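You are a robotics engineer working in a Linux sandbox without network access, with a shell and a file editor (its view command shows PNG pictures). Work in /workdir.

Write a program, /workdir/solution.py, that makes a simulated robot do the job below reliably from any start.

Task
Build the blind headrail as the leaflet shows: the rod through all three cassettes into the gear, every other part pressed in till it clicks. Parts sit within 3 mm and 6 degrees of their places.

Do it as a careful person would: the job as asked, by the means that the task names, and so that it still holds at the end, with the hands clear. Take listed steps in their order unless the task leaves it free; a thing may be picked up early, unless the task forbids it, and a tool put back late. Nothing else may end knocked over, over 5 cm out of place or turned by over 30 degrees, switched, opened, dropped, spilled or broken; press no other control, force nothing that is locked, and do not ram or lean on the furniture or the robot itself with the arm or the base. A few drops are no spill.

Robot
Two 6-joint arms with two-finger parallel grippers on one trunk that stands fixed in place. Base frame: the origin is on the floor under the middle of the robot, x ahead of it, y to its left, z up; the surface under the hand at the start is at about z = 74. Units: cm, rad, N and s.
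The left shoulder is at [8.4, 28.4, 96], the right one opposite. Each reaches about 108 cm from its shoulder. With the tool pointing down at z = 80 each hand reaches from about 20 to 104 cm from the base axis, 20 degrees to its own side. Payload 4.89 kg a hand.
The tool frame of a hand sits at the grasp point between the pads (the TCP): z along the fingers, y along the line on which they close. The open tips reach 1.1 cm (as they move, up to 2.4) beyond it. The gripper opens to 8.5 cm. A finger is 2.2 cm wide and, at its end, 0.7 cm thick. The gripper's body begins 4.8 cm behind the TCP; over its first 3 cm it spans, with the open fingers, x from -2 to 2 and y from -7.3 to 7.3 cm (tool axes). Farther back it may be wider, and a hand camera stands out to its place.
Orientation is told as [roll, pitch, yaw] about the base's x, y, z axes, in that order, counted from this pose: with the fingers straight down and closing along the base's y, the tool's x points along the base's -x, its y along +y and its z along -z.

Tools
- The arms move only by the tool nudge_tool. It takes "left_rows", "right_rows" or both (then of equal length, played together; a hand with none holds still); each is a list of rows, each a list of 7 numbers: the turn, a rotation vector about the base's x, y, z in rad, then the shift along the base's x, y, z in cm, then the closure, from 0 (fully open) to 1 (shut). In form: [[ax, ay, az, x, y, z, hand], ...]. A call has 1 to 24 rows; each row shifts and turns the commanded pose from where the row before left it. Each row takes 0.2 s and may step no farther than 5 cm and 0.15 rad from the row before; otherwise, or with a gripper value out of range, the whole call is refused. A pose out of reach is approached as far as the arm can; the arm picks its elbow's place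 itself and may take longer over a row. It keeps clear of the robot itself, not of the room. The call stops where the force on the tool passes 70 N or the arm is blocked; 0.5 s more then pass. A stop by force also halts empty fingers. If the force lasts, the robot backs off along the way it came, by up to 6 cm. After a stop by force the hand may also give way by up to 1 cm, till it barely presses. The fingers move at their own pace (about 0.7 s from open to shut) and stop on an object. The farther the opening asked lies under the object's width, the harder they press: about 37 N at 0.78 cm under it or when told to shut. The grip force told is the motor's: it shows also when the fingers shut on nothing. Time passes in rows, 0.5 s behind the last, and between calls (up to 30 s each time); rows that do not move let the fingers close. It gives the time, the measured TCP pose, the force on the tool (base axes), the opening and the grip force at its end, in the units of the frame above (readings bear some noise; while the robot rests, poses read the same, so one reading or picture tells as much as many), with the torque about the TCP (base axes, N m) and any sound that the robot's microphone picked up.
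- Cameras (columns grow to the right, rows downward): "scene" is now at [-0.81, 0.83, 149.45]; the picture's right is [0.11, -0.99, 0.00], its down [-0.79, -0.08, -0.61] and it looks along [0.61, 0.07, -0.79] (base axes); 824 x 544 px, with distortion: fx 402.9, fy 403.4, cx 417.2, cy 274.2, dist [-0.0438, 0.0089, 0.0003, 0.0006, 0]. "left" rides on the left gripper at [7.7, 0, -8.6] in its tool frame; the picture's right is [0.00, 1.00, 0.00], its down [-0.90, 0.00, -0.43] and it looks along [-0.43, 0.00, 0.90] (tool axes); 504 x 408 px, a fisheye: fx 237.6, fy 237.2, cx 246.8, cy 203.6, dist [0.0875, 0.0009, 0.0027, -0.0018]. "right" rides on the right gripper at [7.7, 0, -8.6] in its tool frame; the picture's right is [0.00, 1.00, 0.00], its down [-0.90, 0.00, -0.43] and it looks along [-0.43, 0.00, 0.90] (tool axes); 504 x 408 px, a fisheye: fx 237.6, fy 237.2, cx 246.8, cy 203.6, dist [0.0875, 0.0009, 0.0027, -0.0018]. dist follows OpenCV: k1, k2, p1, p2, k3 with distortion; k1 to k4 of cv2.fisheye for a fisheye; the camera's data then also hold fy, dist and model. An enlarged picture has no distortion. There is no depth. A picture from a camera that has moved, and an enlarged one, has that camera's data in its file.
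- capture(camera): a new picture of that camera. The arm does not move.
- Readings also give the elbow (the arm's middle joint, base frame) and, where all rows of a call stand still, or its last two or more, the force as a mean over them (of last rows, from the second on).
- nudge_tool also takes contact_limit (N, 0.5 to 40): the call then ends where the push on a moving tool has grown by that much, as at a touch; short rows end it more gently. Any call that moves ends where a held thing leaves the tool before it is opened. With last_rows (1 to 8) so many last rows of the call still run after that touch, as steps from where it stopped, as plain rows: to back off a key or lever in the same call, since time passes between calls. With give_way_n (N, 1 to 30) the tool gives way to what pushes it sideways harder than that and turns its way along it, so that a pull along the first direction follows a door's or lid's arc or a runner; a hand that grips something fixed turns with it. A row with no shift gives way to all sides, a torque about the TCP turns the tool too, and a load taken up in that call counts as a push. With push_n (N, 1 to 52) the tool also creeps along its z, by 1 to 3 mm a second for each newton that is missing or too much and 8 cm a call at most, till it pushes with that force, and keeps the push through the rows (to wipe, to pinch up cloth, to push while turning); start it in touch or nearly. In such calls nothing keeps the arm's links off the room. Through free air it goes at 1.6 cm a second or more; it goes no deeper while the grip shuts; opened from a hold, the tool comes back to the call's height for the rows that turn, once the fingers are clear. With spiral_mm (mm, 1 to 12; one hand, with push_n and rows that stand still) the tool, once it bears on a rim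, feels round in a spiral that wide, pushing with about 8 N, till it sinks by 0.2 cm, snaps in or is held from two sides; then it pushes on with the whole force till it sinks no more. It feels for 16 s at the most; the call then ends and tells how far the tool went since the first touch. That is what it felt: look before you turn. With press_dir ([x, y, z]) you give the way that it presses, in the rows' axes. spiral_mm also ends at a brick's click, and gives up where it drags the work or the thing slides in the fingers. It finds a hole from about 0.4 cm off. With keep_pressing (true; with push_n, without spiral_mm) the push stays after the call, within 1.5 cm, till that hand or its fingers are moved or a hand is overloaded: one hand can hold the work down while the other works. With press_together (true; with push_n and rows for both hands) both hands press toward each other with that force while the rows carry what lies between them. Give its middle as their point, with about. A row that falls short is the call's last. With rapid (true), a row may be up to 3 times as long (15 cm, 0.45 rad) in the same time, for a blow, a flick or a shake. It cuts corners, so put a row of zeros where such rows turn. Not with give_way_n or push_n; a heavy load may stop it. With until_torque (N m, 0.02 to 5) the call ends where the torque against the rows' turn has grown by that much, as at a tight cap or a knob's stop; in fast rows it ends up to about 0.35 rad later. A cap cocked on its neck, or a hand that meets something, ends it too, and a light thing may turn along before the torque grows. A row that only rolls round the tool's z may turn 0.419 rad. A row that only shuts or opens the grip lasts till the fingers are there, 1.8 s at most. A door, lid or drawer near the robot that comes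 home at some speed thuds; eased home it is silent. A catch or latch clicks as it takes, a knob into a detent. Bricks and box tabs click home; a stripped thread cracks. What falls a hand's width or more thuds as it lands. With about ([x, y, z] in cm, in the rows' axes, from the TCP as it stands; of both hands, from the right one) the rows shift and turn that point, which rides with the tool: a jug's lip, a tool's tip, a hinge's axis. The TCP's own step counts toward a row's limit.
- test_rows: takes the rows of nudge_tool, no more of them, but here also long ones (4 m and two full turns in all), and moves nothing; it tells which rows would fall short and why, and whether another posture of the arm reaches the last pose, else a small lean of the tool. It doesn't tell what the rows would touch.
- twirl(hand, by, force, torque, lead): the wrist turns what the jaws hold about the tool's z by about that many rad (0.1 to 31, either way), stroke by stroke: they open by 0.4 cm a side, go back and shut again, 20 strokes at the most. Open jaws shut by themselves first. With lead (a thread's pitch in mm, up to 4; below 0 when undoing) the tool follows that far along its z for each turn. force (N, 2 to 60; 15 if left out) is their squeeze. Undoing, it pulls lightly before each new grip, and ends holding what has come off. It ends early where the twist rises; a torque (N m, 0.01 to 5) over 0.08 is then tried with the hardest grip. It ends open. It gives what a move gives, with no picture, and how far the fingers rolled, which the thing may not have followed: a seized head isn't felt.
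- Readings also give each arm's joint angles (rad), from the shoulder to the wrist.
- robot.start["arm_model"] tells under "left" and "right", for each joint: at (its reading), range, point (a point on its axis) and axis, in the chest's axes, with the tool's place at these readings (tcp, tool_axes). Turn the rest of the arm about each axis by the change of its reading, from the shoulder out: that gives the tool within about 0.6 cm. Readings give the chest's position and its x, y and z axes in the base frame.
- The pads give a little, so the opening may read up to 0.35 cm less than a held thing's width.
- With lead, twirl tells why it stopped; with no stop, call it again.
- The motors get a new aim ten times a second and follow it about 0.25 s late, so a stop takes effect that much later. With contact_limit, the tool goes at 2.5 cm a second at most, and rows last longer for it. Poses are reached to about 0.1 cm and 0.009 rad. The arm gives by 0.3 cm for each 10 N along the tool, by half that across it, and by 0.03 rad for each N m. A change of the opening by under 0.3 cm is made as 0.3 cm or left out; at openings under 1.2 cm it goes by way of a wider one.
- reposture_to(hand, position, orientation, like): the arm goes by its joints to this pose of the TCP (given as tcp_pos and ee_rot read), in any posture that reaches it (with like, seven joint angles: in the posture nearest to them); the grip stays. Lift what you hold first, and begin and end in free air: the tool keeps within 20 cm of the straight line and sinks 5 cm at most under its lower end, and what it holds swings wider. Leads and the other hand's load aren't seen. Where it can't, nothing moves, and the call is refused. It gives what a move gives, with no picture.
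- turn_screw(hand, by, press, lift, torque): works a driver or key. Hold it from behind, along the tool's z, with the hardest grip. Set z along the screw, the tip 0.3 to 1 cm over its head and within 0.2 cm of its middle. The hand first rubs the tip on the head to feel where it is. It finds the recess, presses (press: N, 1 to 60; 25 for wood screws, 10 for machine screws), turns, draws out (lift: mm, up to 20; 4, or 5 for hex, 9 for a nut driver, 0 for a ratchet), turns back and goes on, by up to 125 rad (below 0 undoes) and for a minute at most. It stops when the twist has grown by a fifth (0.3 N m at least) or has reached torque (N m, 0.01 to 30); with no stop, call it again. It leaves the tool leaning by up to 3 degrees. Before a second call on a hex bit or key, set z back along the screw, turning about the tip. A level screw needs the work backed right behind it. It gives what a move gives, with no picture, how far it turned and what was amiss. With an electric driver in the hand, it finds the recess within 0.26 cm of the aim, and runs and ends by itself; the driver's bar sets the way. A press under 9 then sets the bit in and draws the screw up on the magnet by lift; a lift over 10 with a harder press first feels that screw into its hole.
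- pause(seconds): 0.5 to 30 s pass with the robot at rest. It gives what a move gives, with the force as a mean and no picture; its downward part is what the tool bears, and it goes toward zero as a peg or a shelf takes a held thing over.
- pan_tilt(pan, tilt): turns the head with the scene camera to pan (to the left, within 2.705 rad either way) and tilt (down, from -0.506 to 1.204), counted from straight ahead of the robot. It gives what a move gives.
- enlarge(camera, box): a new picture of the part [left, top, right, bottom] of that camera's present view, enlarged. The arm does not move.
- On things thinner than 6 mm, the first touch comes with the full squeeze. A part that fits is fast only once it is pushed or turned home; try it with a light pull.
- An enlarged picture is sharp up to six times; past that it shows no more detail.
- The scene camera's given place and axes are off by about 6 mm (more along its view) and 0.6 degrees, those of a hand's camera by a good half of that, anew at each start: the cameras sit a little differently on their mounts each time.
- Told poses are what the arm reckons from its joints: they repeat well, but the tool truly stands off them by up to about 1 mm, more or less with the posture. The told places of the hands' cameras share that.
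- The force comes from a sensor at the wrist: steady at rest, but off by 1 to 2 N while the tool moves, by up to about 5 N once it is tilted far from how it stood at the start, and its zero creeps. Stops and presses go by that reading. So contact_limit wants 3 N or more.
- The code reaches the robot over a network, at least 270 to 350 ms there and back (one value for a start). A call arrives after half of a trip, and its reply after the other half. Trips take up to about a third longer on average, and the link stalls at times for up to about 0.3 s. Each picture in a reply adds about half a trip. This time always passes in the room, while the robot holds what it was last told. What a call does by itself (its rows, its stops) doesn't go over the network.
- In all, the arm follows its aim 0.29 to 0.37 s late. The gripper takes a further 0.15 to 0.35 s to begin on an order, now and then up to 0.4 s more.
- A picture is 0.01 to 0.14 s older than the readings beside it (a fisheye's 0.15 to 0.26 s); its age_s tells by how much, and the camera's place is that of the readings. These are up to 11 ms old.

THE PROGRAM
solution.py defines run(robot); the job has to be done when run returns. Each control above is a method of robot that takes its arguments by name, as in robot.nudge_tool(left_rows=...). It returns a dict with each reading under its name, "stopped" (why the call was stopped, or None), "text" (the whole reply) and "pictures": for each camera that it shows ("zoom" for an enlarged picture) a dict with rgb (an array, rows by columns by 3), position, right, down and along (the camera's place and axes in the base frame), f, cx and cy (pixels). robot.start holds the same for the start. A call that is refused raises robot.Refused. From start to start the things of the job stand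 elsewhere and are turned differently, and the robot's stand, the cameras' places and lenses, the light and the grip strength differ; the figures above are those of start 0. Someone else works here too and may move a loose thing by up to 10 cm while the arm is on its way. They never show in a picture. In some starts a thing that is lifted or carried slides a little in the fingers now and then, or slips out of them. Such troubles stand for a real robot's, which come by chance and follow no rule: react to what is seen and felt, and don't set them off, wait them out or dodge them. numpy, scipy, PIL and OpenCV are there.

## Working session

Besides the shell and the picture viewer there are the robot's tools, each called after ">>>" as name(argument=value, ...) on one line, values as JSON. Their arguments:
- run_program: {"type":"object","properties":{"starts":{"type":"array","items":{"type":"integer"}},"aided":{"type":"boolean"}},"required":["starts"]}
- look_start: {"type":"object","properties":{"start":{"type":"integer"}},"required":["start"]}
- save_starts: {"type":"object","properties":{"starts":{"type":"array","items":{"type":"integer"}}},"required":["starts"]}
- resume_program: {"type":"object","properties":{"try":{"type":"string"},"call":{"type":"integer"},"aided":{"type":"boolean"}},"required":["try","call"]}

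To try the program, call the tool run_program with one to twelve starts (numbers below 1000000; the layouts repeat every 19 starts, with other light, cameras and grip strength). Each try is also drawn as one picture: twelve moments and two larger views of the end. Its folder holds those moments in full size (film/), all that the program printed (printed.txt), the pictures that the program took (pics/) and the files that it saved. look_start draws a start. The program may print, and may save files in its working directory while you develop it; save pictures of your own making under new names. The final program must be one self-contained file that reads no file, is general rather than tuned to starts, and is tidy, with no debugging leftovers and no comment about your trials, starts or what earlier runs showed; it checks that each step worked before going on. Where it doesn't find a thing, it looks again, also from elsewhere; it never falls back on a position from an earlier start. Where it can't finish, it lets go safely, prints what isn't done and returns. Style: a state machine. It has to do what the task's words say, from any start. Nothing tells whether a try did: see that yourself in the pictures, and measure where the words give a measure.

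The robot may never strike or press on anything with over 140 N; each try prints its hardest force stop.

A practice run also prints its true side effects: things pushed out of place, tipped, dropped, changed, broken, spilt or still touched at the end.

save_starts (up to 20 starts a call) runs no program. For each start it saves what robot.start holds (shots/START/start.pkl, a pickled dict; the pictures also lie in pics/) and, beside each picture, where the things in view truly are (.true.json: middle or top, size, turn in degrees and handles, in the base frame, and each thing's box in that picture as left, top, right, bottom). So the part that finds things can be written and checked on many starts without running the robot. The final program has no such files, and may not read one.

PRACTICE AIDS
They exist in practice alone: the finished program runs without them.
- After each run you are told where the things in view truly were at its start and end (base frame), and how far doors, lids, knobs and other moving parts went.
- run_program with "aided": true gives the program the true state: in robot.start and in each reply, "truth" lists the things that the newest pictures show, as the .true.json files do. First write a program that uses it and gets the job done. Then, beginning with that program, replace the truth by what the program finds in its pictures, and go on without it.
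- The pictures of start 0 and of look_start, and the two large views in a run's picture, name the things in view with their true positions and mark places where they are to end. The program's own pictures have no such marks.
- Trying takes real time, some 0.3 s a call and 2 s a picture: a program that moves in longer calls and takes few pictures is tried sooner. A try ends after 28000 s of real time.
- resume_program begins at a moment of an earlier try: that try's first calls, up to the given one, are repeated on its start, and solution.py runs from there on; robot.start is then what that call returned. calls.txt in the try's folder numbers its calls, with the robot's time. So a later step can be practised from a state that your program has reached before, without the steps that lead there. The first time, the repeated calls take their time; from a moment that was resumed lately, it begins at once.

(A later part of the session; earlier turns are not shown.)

```bash
cd /workdir; cat src/g_find.py
```

```text
# ----------------------------------------------------------------------------------------------
# Finding things in pictures.
# ----------------------------------------------------------------------------------------------

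LEVEL = np.array([1.0, 1.0, 0.03, 0.002, 0.002, 0.1])
LOOSE = np.array([1.0, 1.0, 0.6, 0.15, 0.15, 0.2])
ON_BOARD = np.array([0.5, 0.5, 0.08, 0.002, 0.002, 0.03])
IN_HAND = np.array([0.4, 0.1, 0.4, 0.005, 0.12, 0.005])
UNMOVED = np.array([0.04, 0.04, 0.04, 0.005, 0.008, 0.005])
UNTURNED = np.array([0.2, 0.1, 0.2, 0.005, 0.008, 0.005])


@dataclass(eq=False)
class Part:
    """A loose part. score: how well it was seen; sure: a hand's camera has told how it lies."""
    kind: Kind
    pose: np.ndarray
    score: float
    sure: bool = False

    @property
    def place(self):
        return self.pose[:3, 3]

    @property
    def up(self):
        """Its own axis that points upward."""
        return nearest_axis(self.pose[2, :3])


def outline(view, T, box, grow=0):
    """A mask of where a box shows in the view."""
    mask = np.zeros(view.rgb.shape[:2], np.uint8)
    hull = cv2.convexHull(np.clip(view.project(apply(T, corners(box))), -1e4, 1e4).astype(np.int32))
    cv2.fillConvexPoly(mask, hull, 1)
    if grow:
        cv2.polylines(mask, [hull], True, 1, int(2 * grow))
    return mask > 0


def find_board(view):
    centre = (56, 0, TABLE_HEIGHT + BOARD_THICKNESS)
    seeds = [pose(rot(Z, yaw), centre) for yaw in np.arange(-114, -65, 1.5)]
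    score, T = search(view, BOARD, seeds, grid(np.zeros(3), (22, 24), 0.8), 0.8)[0]
    T = refine([view], BOARD, T, [1, 1, 0.01, 1e-4, 1e-4, 0.03], (0.6, 0.4, 0.3))
    return T if score > 0.55 else None


def find_channel(view, rail, near, turn):
    """The rough pose of the channel, turned by up to so many degrees from near."""
    seeds = [turned(near, Z, yaw) for yaw in np.arange(-turn, turn + 1, 1.5)]
    score, T = search(view, rail, seeds, grid(np.zeros(3), (15, 25), 0.4), 0.4)[0]
    return refine([view], rail, T, LEVEL, (0.4, 0.3)) if score > 0.45 else None


def find_leaflet(view, board):
    behind = board @ pose(rot(Z, 90), (0, 28, -BOARD_THICKNESS))
    seeds = [turned(behind, Z, yaw) for yaw in np.arange(-40, 41, 2)]
    T = search(view, LEAFLET, seeds, grid(np.zeros(3), (16, 30), 0.7), 0.7)[0][1]
    return refine([view], LEAFLET, T, [1, 1, 0.2, 0.005, 0.1, 0.05], (1.0, 0.6, 0.4))


def shows_dots(view, T):
    """Whether both dark dots show on a clip at this pose, or else its top is turned away."""
    if angle(view.eye - T[:3, 3], T[:3, 2]) > 72:
        return True
    ring = np.array([rot(Z, a) @ (0.5 * X) for a in range(0, 360, 45)])
    spots = np.array([np.vstack([np.zeros(3), ring]) + (0, y, 0.83) for y in (-0.8, 0.8)])
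    brightness = sample(view.smooth, view.project(apply(T, spots))).mean(2)
    return (brightness[:, 0] < 0.92 * np.percentile(brightness[:, 1:], 20, axis=1)).all()


def looks_like(view, kind, T):
    """Whether the view has the kind's colours where a part at this pose would be."""
    inside = outline(view, T, (-0.8 * kind.half, 0.8 * kind.half))
    if inside.sum() < 20:
        return False
    if kind.colour in ("blue", "red"):
        return (view.colours[kind.colour][inside] > 0.2).mean() > 0.45
    if max((view.colours[c][inside] > 0.45).mean() for c in ("blue", "red")) > 0.3:
        return False
    if kind.colour == "grey":
        return shows_dots(view, T)
    around = outline(view, T, kind.box, 1.5 * view.scale(T[:3, 3])) & ~outline(view, T, kind.box)
    brightness = view.smooth.mean(2)
    return np.percentile(brightness[inside], 35) < 0.8 * np.percentile(brightness[around], 60)


def rim_gap(board, place):
    """How far a place is outside the board (inside: below 0), and the way outward."""
    local = apply(inv(board), place)[:2]
    axis = (np.abs(local) - BOARD_HALF).argmax()
    return abs(local[axis]) - BOARD_HALF[axis], board[:3, axis] * np.sign(local[axis])


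def ground(board, place):
    return board[2, 3] - BOARD_THICKNESS * (rim_gap(board, place)[0] > 0)


def resting_poses(kind, ups, place, board):
    """The ways in which a part may lie at a place: flat, or leaning over the board's rim."""
    gap, outward = rim_gap(board, place)
    slopes, level = [np.eye(3)], ground(board, place)
    if abs(gap) < 3.5:
        slopes += [rot(np.cross(Z, outward), lean) for lean in (12, 23)]
        level = board[2, 3] - BOARD_THICKNESS / 2
    poses = []
    for up in ups:
        R = standing_on(up)
        full = 180 if kind is PLUG or (kind.two_way and abs(up @ Z) > 0.9) else 360
        poses += [pose(slope @ rot(Z, yaw) @ R, [*place[:2], level + kind.drop(R)])
                  for slope in slopes for yaw in range(0, full, 12)]
    return poses


def tumbled_poses(kind, place, board):
    """The ways in which a part may lean on something or lie on it, with one of its axes level."""
    half_turn = 180 if kind.two_way else 360
    poses = []
    for level, tilts, yaws in ((X, 360, half_turn), (Y, 360, half_turn), (Z, half_turn, 360)):
        for tilt in range(0, tilts, 15):
            R = rot(X, tilt) @ aligning(level, X)
            poses += [pose(rot(Z, yaw) @ R, [*place[:2], ground(board, place) + kind.drop(R) + height])
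                      for yaw in range(0, yaws, 12) for height in (0.2, 1.7, 3.2, 4.5)]
    return poses


def distinct(poses, count, degrees):
    """The first so many poses that differ in their turn or height."""
    kept = []
    for T in poses:
        if all(turn_between(T, other) > degrees or abs(T - other)[2, 3] > 2.5 for other in kept):
            kept.append(T)
            if len(kept) == count:
                break
    return kept


def find_near(view, kind, seeds, spread, reach=2.25, count=6, possible=lambda T: True):
    """The poses of a part that best fit the view within reach of the seeds, the best first."""
    found = search(view, kind.shape, seeds, grid(np.zeros(3), reach, 0.25), 0.25)
    likely = (T for score, T in found[:count ** 2 + 4] if score > 0.42 and possible(T))
    poses = [refine([view], kind.shape, T, spread, (0.35, 0.25, 0.15, 0.1)) for T in distinct(likely, count, 11)]
    poses = [T for T in poses if looks_like(view, kind, T)]
    if kind in (GEAR, CASSETTE):
        poses += [T @ pose(rot(X, 180)) for T in poses]
    return sorted(poses, key=lambda T: -merit([view], kind.shape, T))


def find_again(view, shape, T, reach, turn, spread):
    """The pose of a thing that should lie within reach (cm) and turn (degrees) of T."""
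    seeds = [turned(T, Z, yaw) for yaw in np.linspace(-turn, turn, 7)]
    best = search(view, shape, seeds, grid(np.zeros(3), reach, reach / 10), reach / 10)[0][1]
    return max((refine([view], shape, start, spread) for start in (T, best)),
               key=lambda found: merit([view], shape, found))


def settle(view, kind, T, board):
    """The pose made level, if the part seems to lie flat on the table or the board."""
    up = max((T[:3, :3] @ axis for axis in (*kind.ups, *np.eye(3), *-np.eye(3))), key=lambda up: up[2])
    R = aligning(up, Z) @ T[:3, :3]
    height = ground(board, T[:3, 3]) + kind.drop(R)
    if angle(up, Z) > 4 or abs(T[2, 3] - height) > 0.35:
        return T
    level = pose(R, view.on_plane(view.project(T[:3, 3]), height))
    return refine([view], kind.shape, level, LEVEL, (0.15, 0.1, 0.07))


def plug_merit(view, T):
    """The plug has few edges, so how well it covers what is red counts too."""
    red, mask = view.colours["red"] > 0.15, outline(view, T, PLUG.box)
    covered = (red & mask).sum() / max((red | mask).sum(), 1)
    return 60 * support([view], PLUG.shape, T) + 100 * covered + 100 * min(covered, 0.85)


def find_held(view, shape, T):
    """The pose of a held part, which may have slid and turned between the pads."""
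    x, y, z = view.tool[:3, :3].T
    seeds = [turned(T, y, swing) for swing in range(-48, 49, 4)]
    slides = grid(np.zeros(3), 1.8, 0.15)[:, :2] @ (x, z)
    guesses = [(shifted(T, aside * y), spread, likely) for aside in (0, -0.15, 0.15)
               for spread, likely in ((UNMOVED, 1.0), (UNTURNED, 0.7), (IN_HAND, 0.3))]
    slid = search(view, shape, seeds, np.vstack([slides + aside * y for aside in (0, -0.15, 0.15)]), 0.15)
    guesses += [(start, IN_HAND, 0.0) for start in distinct((start for _, start in slid), 5, 3)]
    bonus, found = 6 + 0.05 * len(view.edges(shape, T)[0]), []
    for start, spread, likely in guesses:
        fit = refine([view], shape, start, spread, (0.3, 0.2, 0.12, 0.07)[spread is UNMOVED:], view.tool)
        score = plug_merit(view, fit) if shape is PLUG.shape else merit([view], shape, fit)
        found.append((score + likely * bonus, fit))
    return max(found, key=lambda item: item[0])[1]


def find_rail(view, rail, T):
    """The pose of the channel in a close view; None if it isn't near T."""
    rail = rail.joined(RIBS, np.zeros(3))
    marks = rail.crosswise()
    found = find_again(view, rail, T, 1.0, 2.4, ON_BOARD)
    along = found[:3, 0]
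    found = shifted(found, along * (along @ (T - found)[:3, 3]))
    shift = max(np.arange(-1.2, 1.21, 0.06), key=lambda d: merit([view], marks, shifted(found, d * along)) - 8 * abs(d))
    T = refine([view], rail, shifted(found, shift * along), ON_BOARD, (0.15, 0.1, 0.06))
    return T if support([view], rail, T) > 0.45 and support([view], marks, T) > 0.25 else None


def floor_darkness(views, channel, end):
    """How much darker the channel's floor is at one end (-1 or 1) than farther in."""
    ratios = []
    for view in views:
        levels = []
        for x in (16.9, 14.9):
            points = grid((end * x, 0, FLOOR_TOP), (0.6, 1.0), 0.1)
            free = ~hidden_by(apply(inv(channel), view.eye), points, CHANNEL.boxes)
            points = apply(channel, points[free])
            points = points[view.shows(points)]
            if len(points) > 40:
                levels.append(np.median(sample(view.smooth, view.project(points))) + 5)
        if len(levels) == 2:
            ratios.append(np.log(levels[1] / levels[0]))
    return float(np.median(ratios)) if ratios else 0.0


def label_evidence(views, T):
    """Above 0 if the views show lettering on top of a gear at this pose, below 0 if it is bare."""
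    xs, ys = np.meshgrid(np.linspace(-1.25, -0.85, 5), np.linspace(-1.15, 1.15, 60), indexing="ij")
    points = apply(T, np.dstack([xs, ys, np.full_like(xs, 2.29)]))
    total = 0.0
    for view in views:
        if angle(view.eye - points[2, 30], T[:3, 2]) < 68 and view.shows(points[2]).all():
            rows = sample(view.smooth, view.project(points)).mean(2)
            ripple = np.std(rows - cv2.blur(rows, (15, 1))) / (rows.mean() + 10)
            total += np.clip(400 * (ripple - 0.07), -25, 25)
    return total


def chamfer_evidence(views, T):
    """Above 0 if the plug's lower end at this pose is the one that shows cut corners."""
    x, y, z = PLUG.half - 0.02
    cut = apply(T, [(along, side * (y - c), end * (z - PLUG_CHAMFER + c)) for along in (-x, x)
                    for side in (-1, 1) for end in (-1, 1) for c in (0, PLUG_CHAMFER)])
    redness = {-1: [], 1: []}
    for view, end, side in itertools.product(views, redness, (-1, 1)):
        hull = cv2.convexHull(view.project(cut).astype(np.float32))
        edge = np.array([(along, side * (y - 0.02), end * (z - 0.02)) for along in np.linspace(-x, x, 12)])
        edge = edge[view.shows(apply(T, edge))]
        uv, inner = view.project(apply(T, edge)), view.project(apply(T, 0.9 * edge))
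        for at, inside in zip(uv, inner):
            beyond = -cv2.pointPolygonTest(hull, tuple(map(float, at)), True) / view.scale(T[:3, 3])
            red, full = sample(view.colours["red"], np.array([at, inside]))
            if beyond > 0.025 and full > 0.1:
                redness[end].append(np.clip(red / full, 0, 1))
    count = min(map(len, redness.values()))
    return 100 * float(np.mean(redness[1]) - np.mean(redness[-1])) * min(count / 3, 1) if count else 0.0


def way_up(views, kind, T):
    """The pose or its upside-down double, whichever the views show, and how sure that is."""
    if kind is CLIP:
        return T, np.inf
    flipped = T @ pose(rot(X, 180))
    if kind is PLUG:
        lead = chamfer_evidence(views, T)
    else:
        lead = merit(views, kind.shape, T) - merit(views, kind.shape, flipped)
    if kind is GEAR:
        lead += label_evidence(views, T) - label_evidence(views, flipped)
    return (T if lead >= 0 else flipped), abs(lead)


def peaks(image, blur, apart, floor):
    """Pixels, some way apart, that cover all places where the blurred picture is above floor."""
    image = cv2.GaussianBlur(image.astype(np.float32), (0, 0), blur)
    found = []
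    while image.max() > floor:
        found.append(np.array(cv2.minMaxLoc(image)[3]))
        cv2.circle(image, tuple(map(int, found[-1])), int(apart), 0, -1)
    return found


def hints(view, height, masked):
    """Where a view suggests a part: (colour, place) each. masked: (pose, box) of known things."""
    scale = view.scale(view.on_plane(view.centre, height))
    free = np.ones(view.rgb.shape[:2], bool)
    for T, box in masked:
        free &= ~outline(view, T, box, 0.25 * scale)
    found = []
    for colour in ("blue", "red"):
        mask = view.colours[colour] > 0.25
        found += [(colour, uv) for uv in peaks(mask & free, scale, 3 * scale, 0.5)]
        mask = cv2.erode((view.colours[colour] > 0.45).astype(np.uint8), np.ones((5, 5)))
        free &= cv2.dilate(mask, np.ones((13, 13))) == 0
    brightness = np.log(view.smooth.mean(2) + 8)
    filled = cv2.morphologyEx(brightness, cv2.MORPH_CLOSE, np.ones((int(7.5 * scale),) * 2))
    dark = np.minimum(filled - brightness, 0.6) * free
    found += [("dark", uv) for uv in peaks(dark, 1.2 * scale, 4 * scale, 0.2)]
    maps = np.maximum(view.edge_maps(2) - 0.35, 0)[:, :-1, :-1]
    maps = [cv2.GaussianBlur(m * cv2.resize(free.astype(np.float32), m.shape[::-1]), (0, 0), 0.6 * scale)
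            for m in maps]
    crossing = np.sort(maps, axis=0)[:-3].sum(0)
    found += [("grey", 2 * uv) for uv in peaks(crossing, 0.2 * scale, 1.3 * scale, 0.035)]
    return [(colour, view.on_plane(uv, height)) for colour, uv in found]


def changes(earlier, views, board, gone, known):
    """Where the views differ from earlier ones, the clearest first. gone, known: (pose, box) of things."""
    height, found = board[2, 3] + 2.0, []
    for old, view in zip(earlier, views):
        scale = view.scale(view.on_plane(view.centre, height))
        change = np.sqrt(view.smooth + 4) - np.sqrt(old.smooth + 4)
        change = np.abs(change - np.median(change[::4, ::4], axis=(0, 1))).max(2) > 0.55
        change = cv2.morphologyEx(change.astype(np.float32), cv2.MORPH_OPEN, np.ones((3, 3)))
        for things, weight in ((gone, 0.04), (known, 0.0)):
            for T, box in things:
                change[outline(view, T, box, 0.6 * scale)] *= weight
        strength = cv2.GaussianBlur(change, (0, 0), scale)
        found += [(strength[v, u], view.on_plane((u, v), height)) for u, v in peaks(change, scale, 4 * scale, 0.015)]
    places = []
    for _, place in sorted(found, key=lambda item: -item[0]):
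        if on_table(board, place) and all(np.linalg.norm(place - other) > 3.5 for other in places):
            places.append(place)
    return places


def best_view(views, place):
    """The view that has the place farthest from its border."""
    def inside(view):
        uv = view.project(place)
        return np.minimum(uv, view.size - uv).min() / view.scale(place)

    return max(views, key=inside)


def still_there(views, part):
    view, shape = best_view(views, part.place), part.kind.shape
    T = refine([view], shape, part.pose, [0.3, 0.3, 0.1, 0.03, 0.03, 0.05], (0.35, 0.25, 0.15))
    return (distance(T, part.pose) < 0.6 and support([view], shape, T) > 0.5
            and looks_like(view, part.kind, T))


def find_parts(views, board, masked, kinds, any_side=False):
    """All loose parts of these kinds that the views show, the clearest first."""
    found, tried = [], []
    for view in views:
        for (colour, place), kind in itertools.product(hints(view, board[2, 3] + 1, masked), kinds):
            if (colour != kind.colour or not on_table(board, place)
                    or any(k is kind and np.linalg.norm(place - p) < 1.0 for k, p in tried)):
                continue
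            tried.append((kind, place))
            best = best_view(views, place)
            seeds = resting_poses(kind, kind.ups if any_side or kind is not CLIP else kind.ups[:1], place, board)
            poses = find_near(best, kind, seeds, LOOSE if abs(rim_gap(board, place)[0]) < 3.5 else LEVEL)
            found += [Part(kind, T, support([best], kind.shape, T)) for T in poses[:1]]
    parts = []
    for part in sorted(found, key=lambda p: -p.score):
        if part.score > 0.5 and not any(overlap(part, other) for other in parts):
            parts.append(part)
    return parts


def on_table(board, place):
    x, y, _ = apply(inv(board), place)
    return abs(x) < 63 and -21 < y < 50


def overlap(a, b):
    return min(box_distance(p.place, q.pose, q.kind.box) - 0.8 * p.kind.half.min()
               for p, q in ((a, b), (b, a))) < 0


def find_rod(views, board):
    """The pose of the rod, from the brass that the views show; None if there is too little."""
    height = board[2, 3] + ROD_ON_RESTS
    points = []
    for view in views:
        rows, columns = np.nonzero(view.colours["brass"][::2, ::2] > 0.3)
        points.append(view.on_plane(2.0 * np.column_stack([columns, rows]), height)[:, :2])
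    points = np.unique(np.round(np.vstack(points) / 0.25), axis=0) * 0.25
    if len(points) < 40:
        return None
    best = None
    for yaw in np.arange(-90, 90, 1.0):
        along, across = (points @ rot(Z, yaw)[:2, :2]).T
        counts, bounds = np.histogram(across, np.arange(across.min(), across.max() + 1, 0.3))
        counts = np.convolve(counts, [1, 1, 1], "same")
        if best is None or counts.max() > best[0]:
            middle = bounds[counts.argmax()] + 0.15
            best = counts.max(), yaw, middle, np.sort(along[np.abs(across - middle) < 0.6])
    _, yaw, middle, along = best
    covered = np.searchsorted(along, along + 2 * ROD_HALF_LENGTH + 0.5) - np.arange(len(along))
    along = along[covered.argmax():][:covered.max()]
    if along[-1] - along[0] < 20:
        return None
    T = pose(rot(Z, yaw), rot(Z, yaw) @ [(along[0] + along[-1]) / 2, middle, height])
    return refine(views, ROD, T, [1, 0.3, 0.03, 0.002, 0.002, 0.02], (0.5, 0.3, 0.2), T)


def place_rod(views, board):
    """The pose of the loose rod from two close views, which also tell how high its ends lie."""
    T = find_rod(views[:1], board)
    if T is None:
        return None
    ends = apply(T, np.outer((-1, 1), ROD_HALF_LENGTH * X))
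    rays = (views[0].eye - ends) / (views[0].eye - ends)[:, 2:]

    def brass(line):
        points = np.linspace(*line, 80)
        points = points[views[1].shows(points)]
        return np.clip(sample(views[1].colours["brass"], views[1].project(points)), 0, 0.5).sum() if len(points) else 0

    a, b = max((ends + rays * np.c_[[u, v]] for u, v in itertools.product(np.arange(-2.2, 6, 0.2), repeat=2)), key=brass)
    T = pose(aligning(unit((b - a) * (1, 1, 0)), b - a) @ rot(Z, heading(b - a)), (a + b) / 2)
    for view, reach in zip(views, (7.0, 1.0)):
        T = refine(views, ROD, slide_rod(view, T, reach), [0.2, 0.3, 0.3, 0.002, 0.02, 0.02], (0.3, 0.2, 0.12), T)
    heights = apply(inv(board) @ T, np.outer((-1, 1), ROD_HALF_LENGTH * X))[:, 2]
    for level in (ROD_ON_RESTS, ROD_HALF_WIDTH):
        if np.abs(heights - level).max() < 0.45:
            T = pose(rot(Z, heading(T[:3, 0])), [*T[:2, 3], board[2, 3] + level])
    return T if support(views, ROD, T) > 0.25 else None


def slide_rod(view, T, reach):
    """The rod's pose moved along its axis to where the view shows its brass and its edges."""
    step = 0.05
    spare = round(reach / step)
    xs = (np.arange(-spare, round(2 * ROD_HALF_LENGTH / step) + spare) + 0.5) * step - ROD_HALF_LENGTH
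    points = apply(T, np.outer(xs, X))
    side = unit(np.cross(T[:3, 0], view.eye - T[:3, 3]))
    uv = view.project(points + np.linspace(-0.55, 0.55, 23)[:, None, None] * side)
    brass = np.sort(sample(view.colours["brass"], uv[5:-5]), axis=0)[-3]
    brightness = np.log(sample(view.smooth, uv).mean(2) + 8)
    glare = brightness[9:-9].max(0) - np.maximum(brightness[0], brightness[-1])
    votes = view.shows(points) * np.clip(np.maximum(brass - 0.2, glare - 0.5), -0.1, 0.1)
    sums = np.convolve(votes, np.ones(len(xs) - 2 * spare), "valid")
    shifts = np.arange(-spare, spare + 1)
    return shifted(T, shifts[(sums - 0.01 * np.abs(shifts)).argmax()] * step * T[:3, 0])


def find_held_rod(own, scene, T):
    """The pose of the held rod, which may have slid and swung between the pads; None if it is gone."""
    x, y, z = own.tool[:3, :3].T
    grip = own.tool[:3, 3] + 2.0 * z
    seeds = [pose(None, grip) @ pose(rot(y, swing)) @ pose(None, -grip) @ T for swing in np.arange(-15, 15.1, 0.5)]
    start = search(scene, ROD, seeds, np.outer(np.arange(-1.0, 1.01, 0.1), z), 0.1)[0][1]
    poses = [refine([own, scene], ROD, slide_rod(scene, first, 5.0), [0.2, 0.08, 0.2, 0.002, 0.02, 0.003],
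                    (0.25, 0.15, 0.1), own.tool) for first in (T, start)]
    best = max(poses, key=lambda found: merit([scene], ROD, found))
    if support([scene], ROD, best) < 0.3:
        return None
    ends = apply(inv(T) @ best, np.outer((-1, 1), ROD_HALF_LENGTH * X))
    if np.abs(ends[:, 2]).max() > 0.45:
        return best
    unturned = T @ pose(None, ends.mean(0) * X)
    return refine([own], ROD, unturned, [0.01, 0.04, 0.005, 0.001, 0.001, 0.002], (0.2, 0.1), own.tool)
```

```bash
cd /workdir; for s in 101 110 108; do echo == $s; grep -v '^   \[' runs/023_start$s/out.txt | cut -c1-170 | tail -45; done; cat tr.py exp/full.py exp/drops.py
```

```text
== 101
  > way_up 0.0s clip sure inf sup 0.76 [54.94  5.58 75.61] x[0.49 0.87 0.02] z[ 0.01  0.02 -1.  ] TRUE d=[-0.06 -0.02 -0.09] yaw 60.0 tilt 180
== PICK call 832 t 1870.8 real 3143 clip [54.94  5.58 75.61] x[0.49 0.87 0.02] z[ 0.01  0.02 -1.  ]
PRINT PICK: the hand can't get at the clip
== RECOVER call 832 t 1870.8 real 3145 clip [54.94  5.58 75.61] x[0.49 0.87 0.02] z[ 0.01  0.02 -1.  ]
== SURVEY call 836 t 1888.8 real 3154 clip [54.94  5.58 75.61] x[0.49 0.87 0.02] z[ 0.01  0.02 -1.  ]
  > changes 0.3s []
== CHOOSE call 846 t 1897.5 real 3168 clip [54.94  5.58 75.61] x[0.49 0.87 0.02] z[ 0.01  0.02 -1.  ]
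== INSPECT call 846 t 1897.5 real 3168 clip [54.94  5.58 75.61] x[0.49 0.87 0.02] z[ 0.01  0.02 -1.  ]
  > find_near 0.2s clip 90 [0.83]
  > way_up 0.0s clip sure inf sup 0.83 [55.22  5.69 75.41] x[ 0.5   0.86 -0.01] z[ 0.01 -0.02 -1.  ] TRUE d=[ 0.22  0.09 -0.29] yaw 60.0 tilt 180
  > find_near 0.2s clip 90 [0.71, 0.55]
  > find_near 5.9s clip 4320 [0.72, 0.72, 0.71, 0.7]
  > way_up 0.0s clip sure inf sup 0.69 [54.92  5.69 75.65] x[ 0.5   0.87 -0.03] z[-0.02 -0.02 -1.  ] TRUE d=[-0.08  0.09 -0.05] yaw 60.0 tilt 180
  > find_near 0.2s clip 90 [0.84]
  > way_up 0.0s clip sure inf sup 0.77 [54.95  5.66 75.66] x[ 0.49  0.87 -0.01] z[-0.02 -0.   -1.  ] TRUE d=[-0.05  0.06 -0.04] yaw 60.0 tilt 180
== PICK call 857 t 1936.5 real 3196 clip [54.95  5.66 75.66] x[ 0.49  0.87 -0.01] z[-0.02 -0.   -1.  ]
PRINT PICK: the hand can't get at the clip
== RECOVER call 857 t 1936.5 real 3199 clip [54.95  5.66 75.66] x[ 0.49  0.87 -0.01] z[-0.02 -0.   -1.  ]
== SURVEY call 860 t 1946.4 real 3204 clip [54.95  5.66 75.66] x[ 0.49  0.87 -0.01] z[-0.02 -0.   -1.  ]
  > changes 0.3s []
== CHOOSE call 870 t 1956.3 real 3220 clip [54.95  5.66 75.66] x[ 0.49  0.87 -0.01] z[-0.02 -0.   -1.  ]
== INSPECT call 870 t 1956.3 real 3220 clip [54.95  5.66 75.66] x[ 0.49  0.87 -0.01] z[-0.02 -0.   -1.  ]
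  > find_near 0.1s clip 90 [0.83]
  > way_up 0.0s clip sure inf sup 0.82 [55.19  5.68 75.41] x[ 0.5   0.86 -0.01] z[ 0.01 -0.02 -1.  ] TRUE d=[ 0.19  0.08 -0.29] yaw 60.0 tilt 180
  > find_near 0.2s clip 90 [0.71, 0.56]
  > find_near 6.0s clip 4320 [0.75, 0.74, 0.74, 0.7]
  > way_up 0.0s clip sure inf sup 0.65 [54.99  5.64 75.6 ] x[ 0.52  0.85 -0.02] z[-0.01 -0.02 -1.  ] TRUE d=[-0.01  0.04 -0.1 ] yaw 60.0 tilt 180
  > find_near 0.2s clip 90 [0.81]
  > way_up 0.0s clip sure inf sup 0.72 [54.94  5.67 75.62] x[ 0.48  0.88 -0.03] z[-0.03 -0.01 -1.  ] TRUE d=[-0.06  0.07 -0.08] yaw 60.0 tilt 180
== PICK call 881 t 1995.7 real 3248 clip [54.94  5.67 75.62] x[ 0.48  0.88 -0.03] z[-0.03 -0.01 -1.  ]
PRINT PICK: the hand can't get at the clip
== RECOVER call 881 t 1995.7 real 3251 clip [54.94  5.67 75.62] x[ 0.48  0.88 -0.03] z[-0.03 -0.01 -1.  ]
== SURVEY call 884 t 2005.8 real 3256 clip [54.94  5.67 75.62] x[ 0.48  0.88 -0.03] z[-0.03 -0.01 -1.  ]
  > changes 0.3s []
== CHOOSE call 894 t 2015.7 real 3271 clip [54.94  5.67 75.62] x[ 0.48  0.88 -0.03] z[-0.03 -0.01 -1.  ]
== INSPECT call 894 t 2015.7 real 3271 clip [54.94  5.67 75.62] x[ 0.48  0.88 -0.03] z[-0.03 -0.01 -1.  ]
  > find_near 0.2s clip 90 [0.84]
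  > way_up 0.0s clip sure inf sup 0.84 [55.2   5.69 75.39] x[ 0.5   0.86 -0.01] z[ 0.01 -0.02 -1.  ] TRUE d=[ 0.2   0.09 -0.31] yaw 60.0 tilt 180
  > find_near 0.2s clip 90 [0.67, 0.57]
  > find_near 5.6s clip 4320 [0.84, 0.74, 0.74, 0.74]
  > way_up 0.0s clip sure inf sup 0.70 [54.94  5.52 75.58] x[0.49 0.87 0.05] z[ 0.03  0.04 -1.  ] TRUE d=[-0.06 -0.08 -0.12] yaw 60.0 tilt 180
== PICK call 901 t 2038.6 real 3288 clip [54.94  5.52 75.58] x[0.49 0.87 0.05] z[ 0.03  0.04 -1.  ]
PRINT PICK: the hand can't get at the clip
== RECOVER call 901 t 2038.6 real 3290 clip [54.94  5.52 75.58] x[0.49 0.87 0.05] z[ 0.03  0.04 -1.  ]
END real 3290 t 2038.6 calls 901
== 110
== SURVEY call 833 t 1756.0 real 3126 clip [46.67  7.94 75.84] x[0.04 0.03 1.  ] z[-0.43 -0.9   0.04]
  > changes 0.3s [[(68.5), (69.8)], [(66.8), (65.0)], [(62.9), (66.6)]]
== CHOOSE call 842 t 1760.8 real 3139 clip [46.67  7.94 75.84] x[0.04 0.03 1.  ] z[-0.43 -0.9   0.04]
== INSPECT call 842 t 1760.8 real 3139 clip [46.67  7.94 75.84] x[0.04 0.03 1.  ] z[-0.43 -0.9   0.04]
  > find_near 0.1s clip 90 [0.87]
  > way_up 0.0s clip sure inf sup 0.87 [46.71  8.02 75.94] x[0. 0. 1.] z[-0.43 -0.9   0.  ] TRUE d=[0.01 0.02 0.04] yaw 94.0 tilt 90
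  > find_near 0.2s clip 90 [0.8]
  > way_up 0.0s clip sure inf sup 0.87 [46.75  8.03 75.89] x[0.01 0.01 1.  ] z[-0.43 -0.9   0.01] TRUE d=[ 0.05  0.03 -0.01] yaw 94.0 tilt 90
== PICK call 848 t 1778.5 real 3148 clip [46.75  8.03 75.89] x[0.01 0.01 1.  ] z[-0.43 -0.9   0.01]
PRINT PICK: the hand can't get at the clip
== RECOVER call 848 t 1778.5 real 3150 clip [46.75  8.03 75.89] x[0.01 0.01 1.  ] z[-0.43 -0.9   0.01]
== SURVEY call 852 t 1789.9 real 3156 clip [46.75  8.03 75.89] x[0.01 0.01 1.  ] z[-0.43 -0.9   0.01]
  > changes 0.3s [[(65.6), (66.3)], [(71.3), (67.2)]]
== CHOOSE call 861 t 1794.1 real 3169 clip [46.75  8.03 75.89] x[0.01 0.01 1.  ] z[-0.43 -0.9   0.01]
== INSPECT call 861 t 1794.1 real 3169 clip [46.75  8.03 75.89] x[0.01 0.01 1.  ] z[-0.43 -0.9   0.01]
  > find_near 0.2s clip 90 [0.87]
  > way_up 0.0s clip sure inf sup 0.87 [46.69  7.99 75.95] x[0. 0. 1.] z[-0.43 -0.9   0.  ] TRUE d=[-0.01 -0.01  0.05] yaw 94.0 tilt 90
  > find_near 0.2s clip 90 [0.79]
  > way_up 0.0s clip sure inf sup 0.87 [46.73  8.01 75.9 ] x[0.01 0.01 1.  ] z[-0.43 -0.9   0.01] TRUE d=[0.03 0.01 0.  ] yaw 94.0 tilt 90
== PICK call 867 t 1811.8 real 3178 clip [46.73  8.01 75.9 ] x[0.01 0.01 1.  ] z[-0.43 -0.9   0.01]
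PRINT PICK: the hand can't get at the clip
== RECOVER call 867 t 1811.8 real 3180 clip [46.73  8.01 75.9 ] x[0.01 0.01 1.  ] z[-0.43 -0.9   0.01]
== SURVEY call 870 t 1821.3 real 3185 clip [46.73  8.01 75.9 ] x[0.01 0.01 1.  ] z[-0.43 -0.9   0.01]
  > changes 0.3s [[(67.0), (65.9)]]
== CHOOSE call 879 t 1825.5 real 3200 clip [46.73  8.01 75.9 ] x[0.01 0.01 1.  ] z[-0.43 -0.9   0.01]
== INSPECT call 879 t 1825.5 real 3200 clip [46.73  8.01 75.9 ] x[0.01 0.01 1.  ] z[-0.43 -0.9   0.01]
  > find_near 0.2s clip 90 [0.88]
  > way_up 0.0s clip sure inf sup 0.88 [46.67  8.   75.94] x[0. 0. 1.] z[-0.43 -0.9   0.  ] TRUE d=[-0.03  0.    0.04] yaw 94.0 tilt 90
  > find_near 0.2s clip 90 [0.79]
  > way_up 0.0s clip sure inf sup 0.88 [46.71  8.01 75.9 ] x[0.01 0.01 1.  ] z[-0.43 -0.9   0.01] TRUE d=[0.01 0.01 0.  ] yaw 94.0 tilt 90
== PICK call 885 t 1843.2 real 3209 clip [46.71  8.01 75.9 ] x[0.01 0.01 1.  ] z[-0.43 -0.9   0.01]
PRINT PICK: the hand can't get at the clip
== RECOVER call 885 t 1843.2 real 3211 clip [46.71  8.01 75.9 ] x[0.01 0.01 1.  ] z[-0.43 -0.9   0.01]
== SURVEY call 888 t 1853.0 real 3216 clip [46.71  8.01 75.9 ] x[0.01 0.01 1.  ] z[-0.43 -0.9   0.01]
  > changes 0.3s [[(67.0), (66.2)]]
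== CHOOSE call 897 t 1857.1 real 3229 clip [46.71  8.01 75.9 ] x[0.01 0.01 1.  ] z[-0.43 -0.9   0.01]
== INSPECT call 897 t 1857.1 real 3229 clip [46.71  8.01 75.9 ] x[0.01 0.01 1.  ] z[-0.43 -0.9   0.01]
  > find_near 0.2s clip 90 [0.88]
  > way_up 0.0s clip sure inf sup 0.88 [46.71  8.   75.92] x[ 0. -0.  1.] z[-0.43 -0.9   0.  ] TRUE d=[0.01 0.   0.02] yaw 94.0 tilt 90
  > find_near 0.2s clip 90 [0.8]
  > way_up 0.0s clip sure inf sup 0.87 [46.71  8.   75.92] x[0.01 0.01 1.  ] z[-0.43 -0.9   0.01] TRUE d=[0.01 0.   0.02] yaw 94.0 tilt 90
== PICK call 903 t 1875.1 real 3238 clip [46.71  8.   75.92] x[0.01 0.01 1.  ] z[-0.43 -0.9   0.01]
PRINT PICK: the hand can't get at the clip
== RECOVER call 903 t 1875.1 real 3240 clip [46.71  8.   75.92] x[0.01 0.01 1.  ] z[-0.43 -0.9   0.01]
END real 3240 t 1875.1 calls 903
== 108
  > find_near 0.2s clip 90 [0.36, 0.26]
  > find_near 5.8s clip 4320 [0.85, 0.68, 0.66, 0.48]
  > way_up 0.0s clip sure inf sup 0.90 [47.23 -1.74 77.01] x[-0.03  1.    0.06] z[-0.56 -0.07  0.83] TRUE d=[ 0.03 -0.04  0.01] yaw 92.0 tilt 34
== PICK call 1760 t 4186.7 real 5464 clip [47.23 -1.74 77.01] x[-0.03  1.    0.06] z[-0.56 -0.07  0.83]
PRINT PICK: the hand can't get at the clip
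== RECOVER call 1760 t 4186.7 real 5466 clip [47.23 -1.74 77.01] x[-0.03  1.    0.06] z[-0.56 -0.07  0.83]
== SURVEY call 1764 t 4205.5 real 5476 clip [47.23 -1.74 77.01] x[-0.03  1.    0.06] z[-0.56 -0.07  0.83]
  > changes 0.4s [[(62.9), (-64.0)]]
== CHOOSE call 1773 t 4210.2 real 5490 clip [47.23 -1.74 77.01] x[-0.03  1.    0.06] z[-0.56 -0.07  0.83]
== INSPECT call 1773 t 4210.2 real 5490 clip [47.23 -1.74 77.01] x[-0.03  1.    0.06] z[-0.56 -0.07  0.83]
  > find_near 0.2s clip 90 [0.22]
  > find_near 4.9s clip 4320 [0.72, 0.59, 0.5, 0.43]
  > way_up 0.0s clip sure inf sup 0.77 [47.26 -1.85 76.85] x[0.03 1.   0.07] z[-0.49 -0.05  0.87] TRUE d=[ 0.06 -0.15 -0.15] yaw 92.0 tilt 34
  > find_near 0.2s clip 90 [0.24, 0.3]
  > way_up 0.0s clip sure inf sup 0.91 [47.22 -1.76 77.01] x[-0.03  1.    0.06] z[-0.56 -0.07  0.83] TRUE d=[ 0.02 -0.06  0.01] yaw 92.0 tilt 34
== PICK call 1779 t 4234.7 real 5508 clip [47.22 -1.76 77.01] x[-0.03  1.    0.06] z[-0.56 -0.07  0.83]
PRINT PICK: the hand can't get at the clip
== RECOVER call 1779 t 4234.7 real 5510 clip [47.22 -1.76 77.01] x[-0.03  1.    0.06] z[-0.56 -0.07  0.83]
== SURVEY call 1783 t 4247.4 real 5517 clip [47.22 -1.76 77.01] x[-0.03  1.    0.06] z[-0.56 -0.07  0.83]
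  > changes 0.3s [[(28.5), (-39.8)], [(64.7), (-64.2)], [(24.7), (-61.4)]]
== CHOOSE call 1792 t 4252.1 real 5530 clip [47.22 -1.76 77.01] x[-0.03  1.    0.06] z[-0.56 -0.07  0.83]
== INSPECT call 1792 t 4252.1 real 5530 clip [47.22 -1.76 77.01] x[-0.03  1.    0.06] z[-0.56 -0.07  0.83]
  > find_near 0.2s clip 90 []
  > find_near 6.0s clip 4320 [0.62, 0.67, 0.49, 0.47]
  > way_up 0.0s clip sure inf sup 0.65 [47.42 -2.08 76.54] x[0.1  0.99 0.06] z[-0.39 -0.02  0.92] TRUE d=[ 0.22 -0.38 -0.46] yaw 92.0 tilt 34
  > find_near 0.2s clip 90 [0.4, 0.26]
  > find_near 5.9s clip 4320 [0.86, 0.85, 0.67, 0.67]
  > way_up 0.0s clip sure inf sup 0.90 [47.21 -1.74 77.01] x[-0.03  1.    0.06] z[-0.56 -0.07  0.83] TRUE d=[ 0.01 -0.04  0.01] yaw 92.0 tilt 34
== PICK call 1798 t 4277.7 real 5557 clip [47.21 -1.74 77.01] x[-0.03  1.    0.06] z[-0.56 -0.07  0.83]
PRINT PICK: the hand can't get at the clip
== RECOVER call 1798 t 4277.7 real 5559 clip [47.21 -1.74 77.01] x[-0.03  1.    0.06] z[-0.56 -0.07  0.83]
== SURVEY call 1802 t 4296.6 real 5569 clip [47.21 -1.74 77.01] x[-0.03  1.    0.06] z[-0.56 -0.07  0.83]
  > changes 0.3s [[(26.0), (-43.6)], [(28.4), (-40.2)], [(64.8), (-64.3)], [(24.8), (-40.3)]]
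== CHOOSE call 1811 t 4301.2 real 5582 clip [47.21 -1.74 77.01] x[-0.03  1.    0.06] z[-0.56 -0.07  0.83]
== INSPECT call 1811 t 4301.2 real 5582 clip [47.21 -1.74 77.01] x[-0.03  1.    0.06] z[-0.56 -0.07  0.83]
  > find_near 0.2s clip 90 [0.17]
  > find_near 5.9s clip 4320 [0.73, 0.61, 0.65, 0.5]
  > way_up 0.0s clip sure inf sup 0.65 [47.39 -2.06 76.56] x[0.09 0.99 0.06] z[-0.4  -0.02  0.92] TRUE d=[ 0.19 -0.36 -0.44] yaw 92.0 tilt 34
  > find_near 0.2s clip 90 [0.4, 0.28]
  > find_near 6.0s clip 4320 [0.87, 0.67, 0.67, 0.52]
  > way_up 0.0s clip sure inf sup 0.86 [47.2  -1.75 76.99] x[-0.03  1.    0.06] z[-0.56 -0.07  0.83] TRUE d=[ 0.   -0.05 -0.01] yaw 92.0 tilt 34
== PICK call 1817 t 4326.9 real 5608 clip [47.2  -1.75 76.99] x[-0.03  1.    0.06] z[-0.56 -0.07  0.83]
PRINT PICK: the hand can't get at the clip
== RECOVER call 1817 t 4326.9 real 5610 clip [47.2  -1.75 76.99] x[-0.03  1.    0.06] z[-0.56 -0.07  0.83]
END real 5610 t 4326.9 calls 1817
# dev: load traces.  tr(run) -> list of (n,name,args,result,truth) with views rebuilt
exec(open('/workdir/dev.py').read())
import pickle as _pk
class Logged: pass
exec(open('/workdir/exp/thaw.py').read())
def picfile(run,n):
    d='/workdir/runs/%s'%run
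    if run not in _PICS:
        ns=[int(l.split(']')[0][4:]) for l in open(d+'/out.txt') if l.startswith('   [') and '] enlarge' in l]
        fs=sorted(glob.glob(d+'/pics/*zoom.png'),key=lambda f:int(os.path.basename(f).split('_')[0]))
        _PICS[run]=dict(zip(ns[::-1],fs[::-1]))
    return _PICS[run][n]
_PICS={}
def loader(run):
    def load(o):
        _,n,told,P,f,c,bl,tool=o
        pic=dict(rgb=cv2.imread(picfile(run,n))[...,::-1].copy(),right=told[:3,0],down=told[:3,1],along=told[:3,2],position=told[:3,3],f=f,cx=c[0]+.5,cy=c[1]+.5)
        v=View(pic,np.eye(4),bl);v.pose=P;v.tool=tool;v.n=n;return v
    return load
def raw(run,name='trace.pkl'):
    f=open('/workdir/runs/%s/%s'%(run,name),'rb')
    while True:
        try: yield _pk.load(f)
        except (EOFError,_pk.UnpicklingError): return
def tr(run,name=None,n=None):
    for k,nm,a,r,t in raw(run):
        if (name is None or nm==name) and (n is None or k==n):
            yield k,nm,_thaw(a,{},None,loader(run)),_thaw(r,{},None,loader(run)),t
def ck(run,n,state=None):
    for k,s,j in raw(run,'ck.pkl'):
        if k==n and state in (None,s): return _thaw(j,{},None,loader(run))
def bright(rgb,g=0.7): return ((np.asarray(rgb,np.float32)/255)**g*255).astype(np.uint8)
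def zoomed(v,s,poses,size=600,half=3.,g=.55):
    uv=v.project(poses[0][:3,3]).astype(int);h=int(half*v.scale(poses[0][:3,3]));z=size/(2*h)
    im=cv2.resize(cv2.getRectSubPix(bright(v.rgb,g),(2*h,2*h),tuple(map(float,uv))),(size,size),interpolation=cv2.INTER_CUBIC)
    for T,c in zip(poses,((0,255,0),(255,255,0),(0,255,255))):
        for u in v.edges(s,T)[1]: cv2.circle(im,tuple(int(16*c) for c in ((u-uv)*z+size/2-.5)),18,c,-1,cv2.LINE_AA,4)
    return im
def kind_of(s): return min(KINDS,key=lambda k:abs(np.subtract(k.shape.solid[0],s.solid[0])).sum())
# dev harness: traces, checkpoints
_SHARED={'GEAR':GEAR,'CASSETTE':CASSETTE,'PLUG':PLUG,'CLIP':CLIP,'ROD':ROD,'CHANNEL':CHANNEL,'BOARD':BOARD,'LEAFLET':LEAFLET,**{k.name:k.shape for k in KINDS}}
_CLS={c.__name__:c for c in (Job,Arm,Head,Bench,Part,Grasp,Shape,Linkage)}
def _freeze(o,memo):
    for k,v in _SHARED.items():
        if o is v: return ('@shared',k)
    if isinstance(o,Logged): return ('@robot',)
    if isinstance(o,View): return ('@view',getattr(o,'n',None),o.told,o.pose,o.f,o.centre,[(T,[np.array(b) for b in bx]) for T,bx in o.blinds],getattr(o,'tool',None))
    if type(o).__name__ in _CLS:
        if id(o) in memo: return ('@ref',id(o))
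        memo.add(id(o));return ('@obj',type(o).__name__,id(o),{k:_freeze(v,memo) for k,v in o.__dict__.items()})
    if isinstance(o,(list,tuple)): return ('@seq',isinstance(o,list),[_freeze(v,memo) for v in o])
    if isinstance(o,dict): return {k:(np.zeros(np.shape(v)[:2]+(0,)) if k=='rgb' else _freeze(v,memo)) for k,v in o.items()}
    if isinstance(o,enum.Enum): return o.name
    return o
def _thaw(o,memo,robot,load=None):
    t=lambda v:_thaw(v,memo,robot,load)
    if isinstance(o,dict): return {k:t(v) for k,v in o.items()}
    if isinstance(o,tuple):
        if o[0]=='@shared': return _SHARED[o[1]]
        if o[0]=='@robot': return robot
        if o[0]=='@ref': return memo[o[1]]
        if o[0]=='@view': return load(o)
        if o[0]=='@seq': return (list if o[1] else tuple)(t(v) for v in o[2])
        x=memo[o[2]]=object.__new__(_CLS[o[1]]);x.__dict__.update(t(o[3]));return x
    return o
def _pp(T):
    return 'None' if T is None else '%s x%s z%s'%(np.round(T[:3,3],2),np.round(T[:3,0],2),np.round(T[:3,2],2))
PATCH=None
def _load(run,o):
    import glob,os
    _,n,told,P,f,c,bl,tool=o;d='/workdir/runs/'+run
    ns=[int(l.split(']')[0][4:]) for l in open(d+'/out.txt') if l.startswith('   [') and '] enlarge' in l]
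    fs=sorted(glob.glob(d+'/pics/*zoom.png'),key=lambda f:int(os.path.basename(f).split('_')[0]))
    v=View(dict(rgb=cv2.imread(dict(zip(ns[::-1],fs[::-1]))[n])[...,::-1].copy(),right=told[:3,0],down=told[:3,1],along=told[:3,2],position=told[:3,3],f=f,cx=c[0]+.5,cy=c[1]+.5),np.eye(4),bl);v.pose=P;v.n=n;return v
def run(robot,resume=None):
    resume=RESUME
    ck=None
    if resume:
        f=open('/workdir/runs/%s/ck.pkl'%resume[0],'rb')
        while ck is None or ck[0]!=resume[1]: ck=_pk.load(f)
    R=Logged(robot,resume[1] if resume else 0)
    trace=open('trace.pkl','wb');cks=open('ck.pkl','wb');G=globals()
    init=View.__init__
    def vinit(s,picture,*a,**k): init(s,picture,*a,**k);s.n=picture.get('n')
    View.__init__=vinit
    def near(T,name):
        c=[t for t in R.truth if name in t['name']]
        if not c or T is None: return ''
        t=min(c,key=lambda t:np.linalg.norm(T[:3,3]-t['centre']));return 'TRUE d=%s yaw %s tilt %s'%(np.round(T[:3,3]-t['centre'],2),t['yaw'],t['tilt'])
    def nm(shape): return next((k.name for k in KINDS if k.shape is shape),'rod' if shape is ROD else 'channel')
    depth=[0]
    def wrap(name,say):
        f=G[name]
        def g(*a,**k):
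            fa=_freeze(a if name!='find_near' else a[:2]+(a[2][:1],)+a[3:6],set()) if not depth[0] else None
            depth[0]+=1;t0=_time.process_time()
            try: r=f(*a,**k)
            finally: depth[0]-=1
            if not depth[0]:
                _pk.dump((R.n,name,fa,_freeze(r,set()),R.truth),trace);trace.flush()
                log('  >',name,'%.1fs'%(_time.process_time()-t0),say(r,*a))
            return r
        G[name]=g
    wrap('find_held',lambda r,v,s,T:'%s sup %.2f moved %s %.1fdeg %s'%(nm(s),support([v],s,r),np.round(v.tool[:3,:3].T@(r-T)[:3,3],2),turn_between(r,T),near(r,nm(s))))
    wrap('find_again',lambda r,v,s,T,*a:'%s sup %.2f moved %s %.1fdeg %s'%(nm(s),support([v],s,r),np.round((r-T)[:3,3],2),turn_between(r,T),near(r,nm(s))))
    wrap('find_rail',lambda r,v,s,T:'None' if r is None else 'sup %.2f marks %.2f moved %s %.2fdeg %s'%(support([v],s,r),support([v],s.crosswise(),r),np.round((r-T)[:3,3],2),heading(r[:3,0])-heading(T[:3,0]),near(shifted(r,1.7*Z),'channel')))
    wrap('find_near',lambda r,v,k,*a:'%s %d %s'%(k.name,len(a[0]),[round(support([v],k.shape,T),2) for T in r[:4]]))
    wrap('way_up',lambda r,V,k,T:'%s sure %.0f sup %.2f %s %s'%(k.name,r[1],support(V,k.shape,r[0]),_pp(r[0]),near(r[0],k.name)))
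    wrap('find_parts',lambda r,*a:[(p.kind.name,round(p.score,2),near(p.pose,p.kind.name)[5:28]) for p in r[:10]])
    wrap('place_rod',lambda r,V,*a:'None' if r is None else '%s sup %.2f %s'%(_pp(r),support(V,ROD,r),near(r,'rod')))
    wrap('changes',lambda r,*a:[list(np.round(p[:2],1)) for p in r[:6]].__repr__().replace('np.float64',''))
    wrap('find_rod',lambda r,*a:near(r,'rod'))
    wrap('find_held_rod',lambda r,o,s,T:'None' if r is None else 'sup %.2f %.2f moved %s %s %s'%(support([o],ROD,r),support([s],ROD,r),np.round((r-T)[:3,3],2),np.round(np.degrees(rotvec(r@inv(T))),2),near(r,'rod')))
    wrap('slide_rod',lambda r,V,T,*a:'%s %s'%(np.round((r-T)[:3,3],2),near(r,'rod')))
    wrap('floor_darkness',lambda r,*a:r)
    wrap('adjust',lambda r,V,th,*a:'cor %s %s sup %s %s'%(r[0][:3,3],np.degrees(rotvec(r[0])),[round(support([v],th[-1][0],r[1][-1]),2) for v in V],near(shifted(r[1][-1],1.7*Z),'channel')))
    t00=_time.time()
    def state_wrap(st):
        f=getattr(Job,st.name.lower())
        def g(job):
            _pk.dump((R.n,st.name,_freeze(job,set())),cks);cks.flush()
            log('==',st.name,'call',R.n,'t',R.time,'real %d'%(_time.time()-t00),name_of(job.steps[0][0]) if job.steps else '',_pp(job.part.pose) if job.part else '')
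            if STOP and STOP(job,st): return State.DONE
            r=f(job)
            return r
        setattr(Job,st.name.lower(),g)
    ms=Job.measure_seating
    def ms2(job):
        r=ms(job);c=[t for t in R.truth if 'channel' in t['name']];p=[t for t in R.truth if job.part.kind.name in t['name']]
        tr=''
        if c and p:
            C=pose(rot(Z,c[0]['yaw']),np.subtract(c[0]['centre'],(0,0,1.7)));q=[apply(inv(C@job.seat()[0]),t['centre']) for t in p];k=int(np.argmin(np.linalg.norm(q,axis=1)));tr='%s tilt %s'%(np.round(q[k],2),p[k]['tilt'])
        log('  > seating',np.round(r[:3,3],2),np.round(np.degrees(rotvec(r)),1),'clicked',job.arm.clicked,'TRUE',tr);return r
    Job.measure_seating=ms2
    for st in State:
        if st is not State.DONE: state_wrap(st)
    if PATCH: PATCH(R)
    if ck:
        job=_thaw(ck[2],{},R,lambda o:_load(resume[0],o));job.run(State[ck[1]])
    else: Job(R).run()
    log('END real %d'%(_time.time()-t00),'t',R.time,'calls',R.n)

def PATCH(R):
    """dev only: lets things fall on the channel on purpose"""
    rng=np.random.default_rng(int(abs(np.sum(R.start['pictures']['scene']['position']))*1000)+SEED);done=set()
    import sys
    mh,mr,pr=Job.measure_hold,Job.measure_rod,Job.pick_rod
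    def drop(job,T):
        arm=job.arm
        for up in np.arange(0,5,.5):
            if arm.room(shifted(T,up*Z),job.obstacles(arm))>.3: break
        if not arm.travel(shifted(T,up*Z),job.obstacles(arm)): return
        arm.set_opening(arm.opening+1.3);raise Trouble('TEST DROP')
    def hold(job):
        if sys._getframe(1).f_code.co_name=='insert' and len(job.steps) not in done:
            done.add(len(job.steps))
            if rng.random()<P_DROP:
                T=job.arm.aim@job.hold;C=job.bench.channel
                T=shifted(turned(turned(T,Z,rng.uniform(-50,50)*(rng.random()<.6)),C[:3,1],rng.uniform(-25,25)),C[:3,:3]@[rng.uniform(-5,5),rng.uniform(-2.2,2.2),rng.uniform(-2,0)])
                drop(job,T@inv(job.hold))
        return mh(job)
    phase=rng.integers(4);count=[0]
    def rod(job,*a):
        count[0]+=1
        if 'rod' not in done and count[0]==phase and phase in (1,2):
            done.add('rod');drop(job,turned(shifted(job.arm.aim,[rng.uniform(-2,2)*(phase==1),0,0]),Z,rng.uniform(-10,10)*(phase==1)))
        return mr(job,*a)
    def pick(job):
        r=pr(job)
        if 'rod' not in done and phase in (0,3):
            done.add('rod');s=rng.uniform(0,.9) if phase else rng.uniform(0,.15)
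            drop(job,turned(shifted(job.taken_at,6.5*Z+s*(job.arm.aim-job.taken_at)[:3,3]*(1,1,0)),Z,rng.uniform(-15,15)))
        return r
    Job.measure_hold,Job.measure_rod,Job.pick_rod=hold,rod,pick
```

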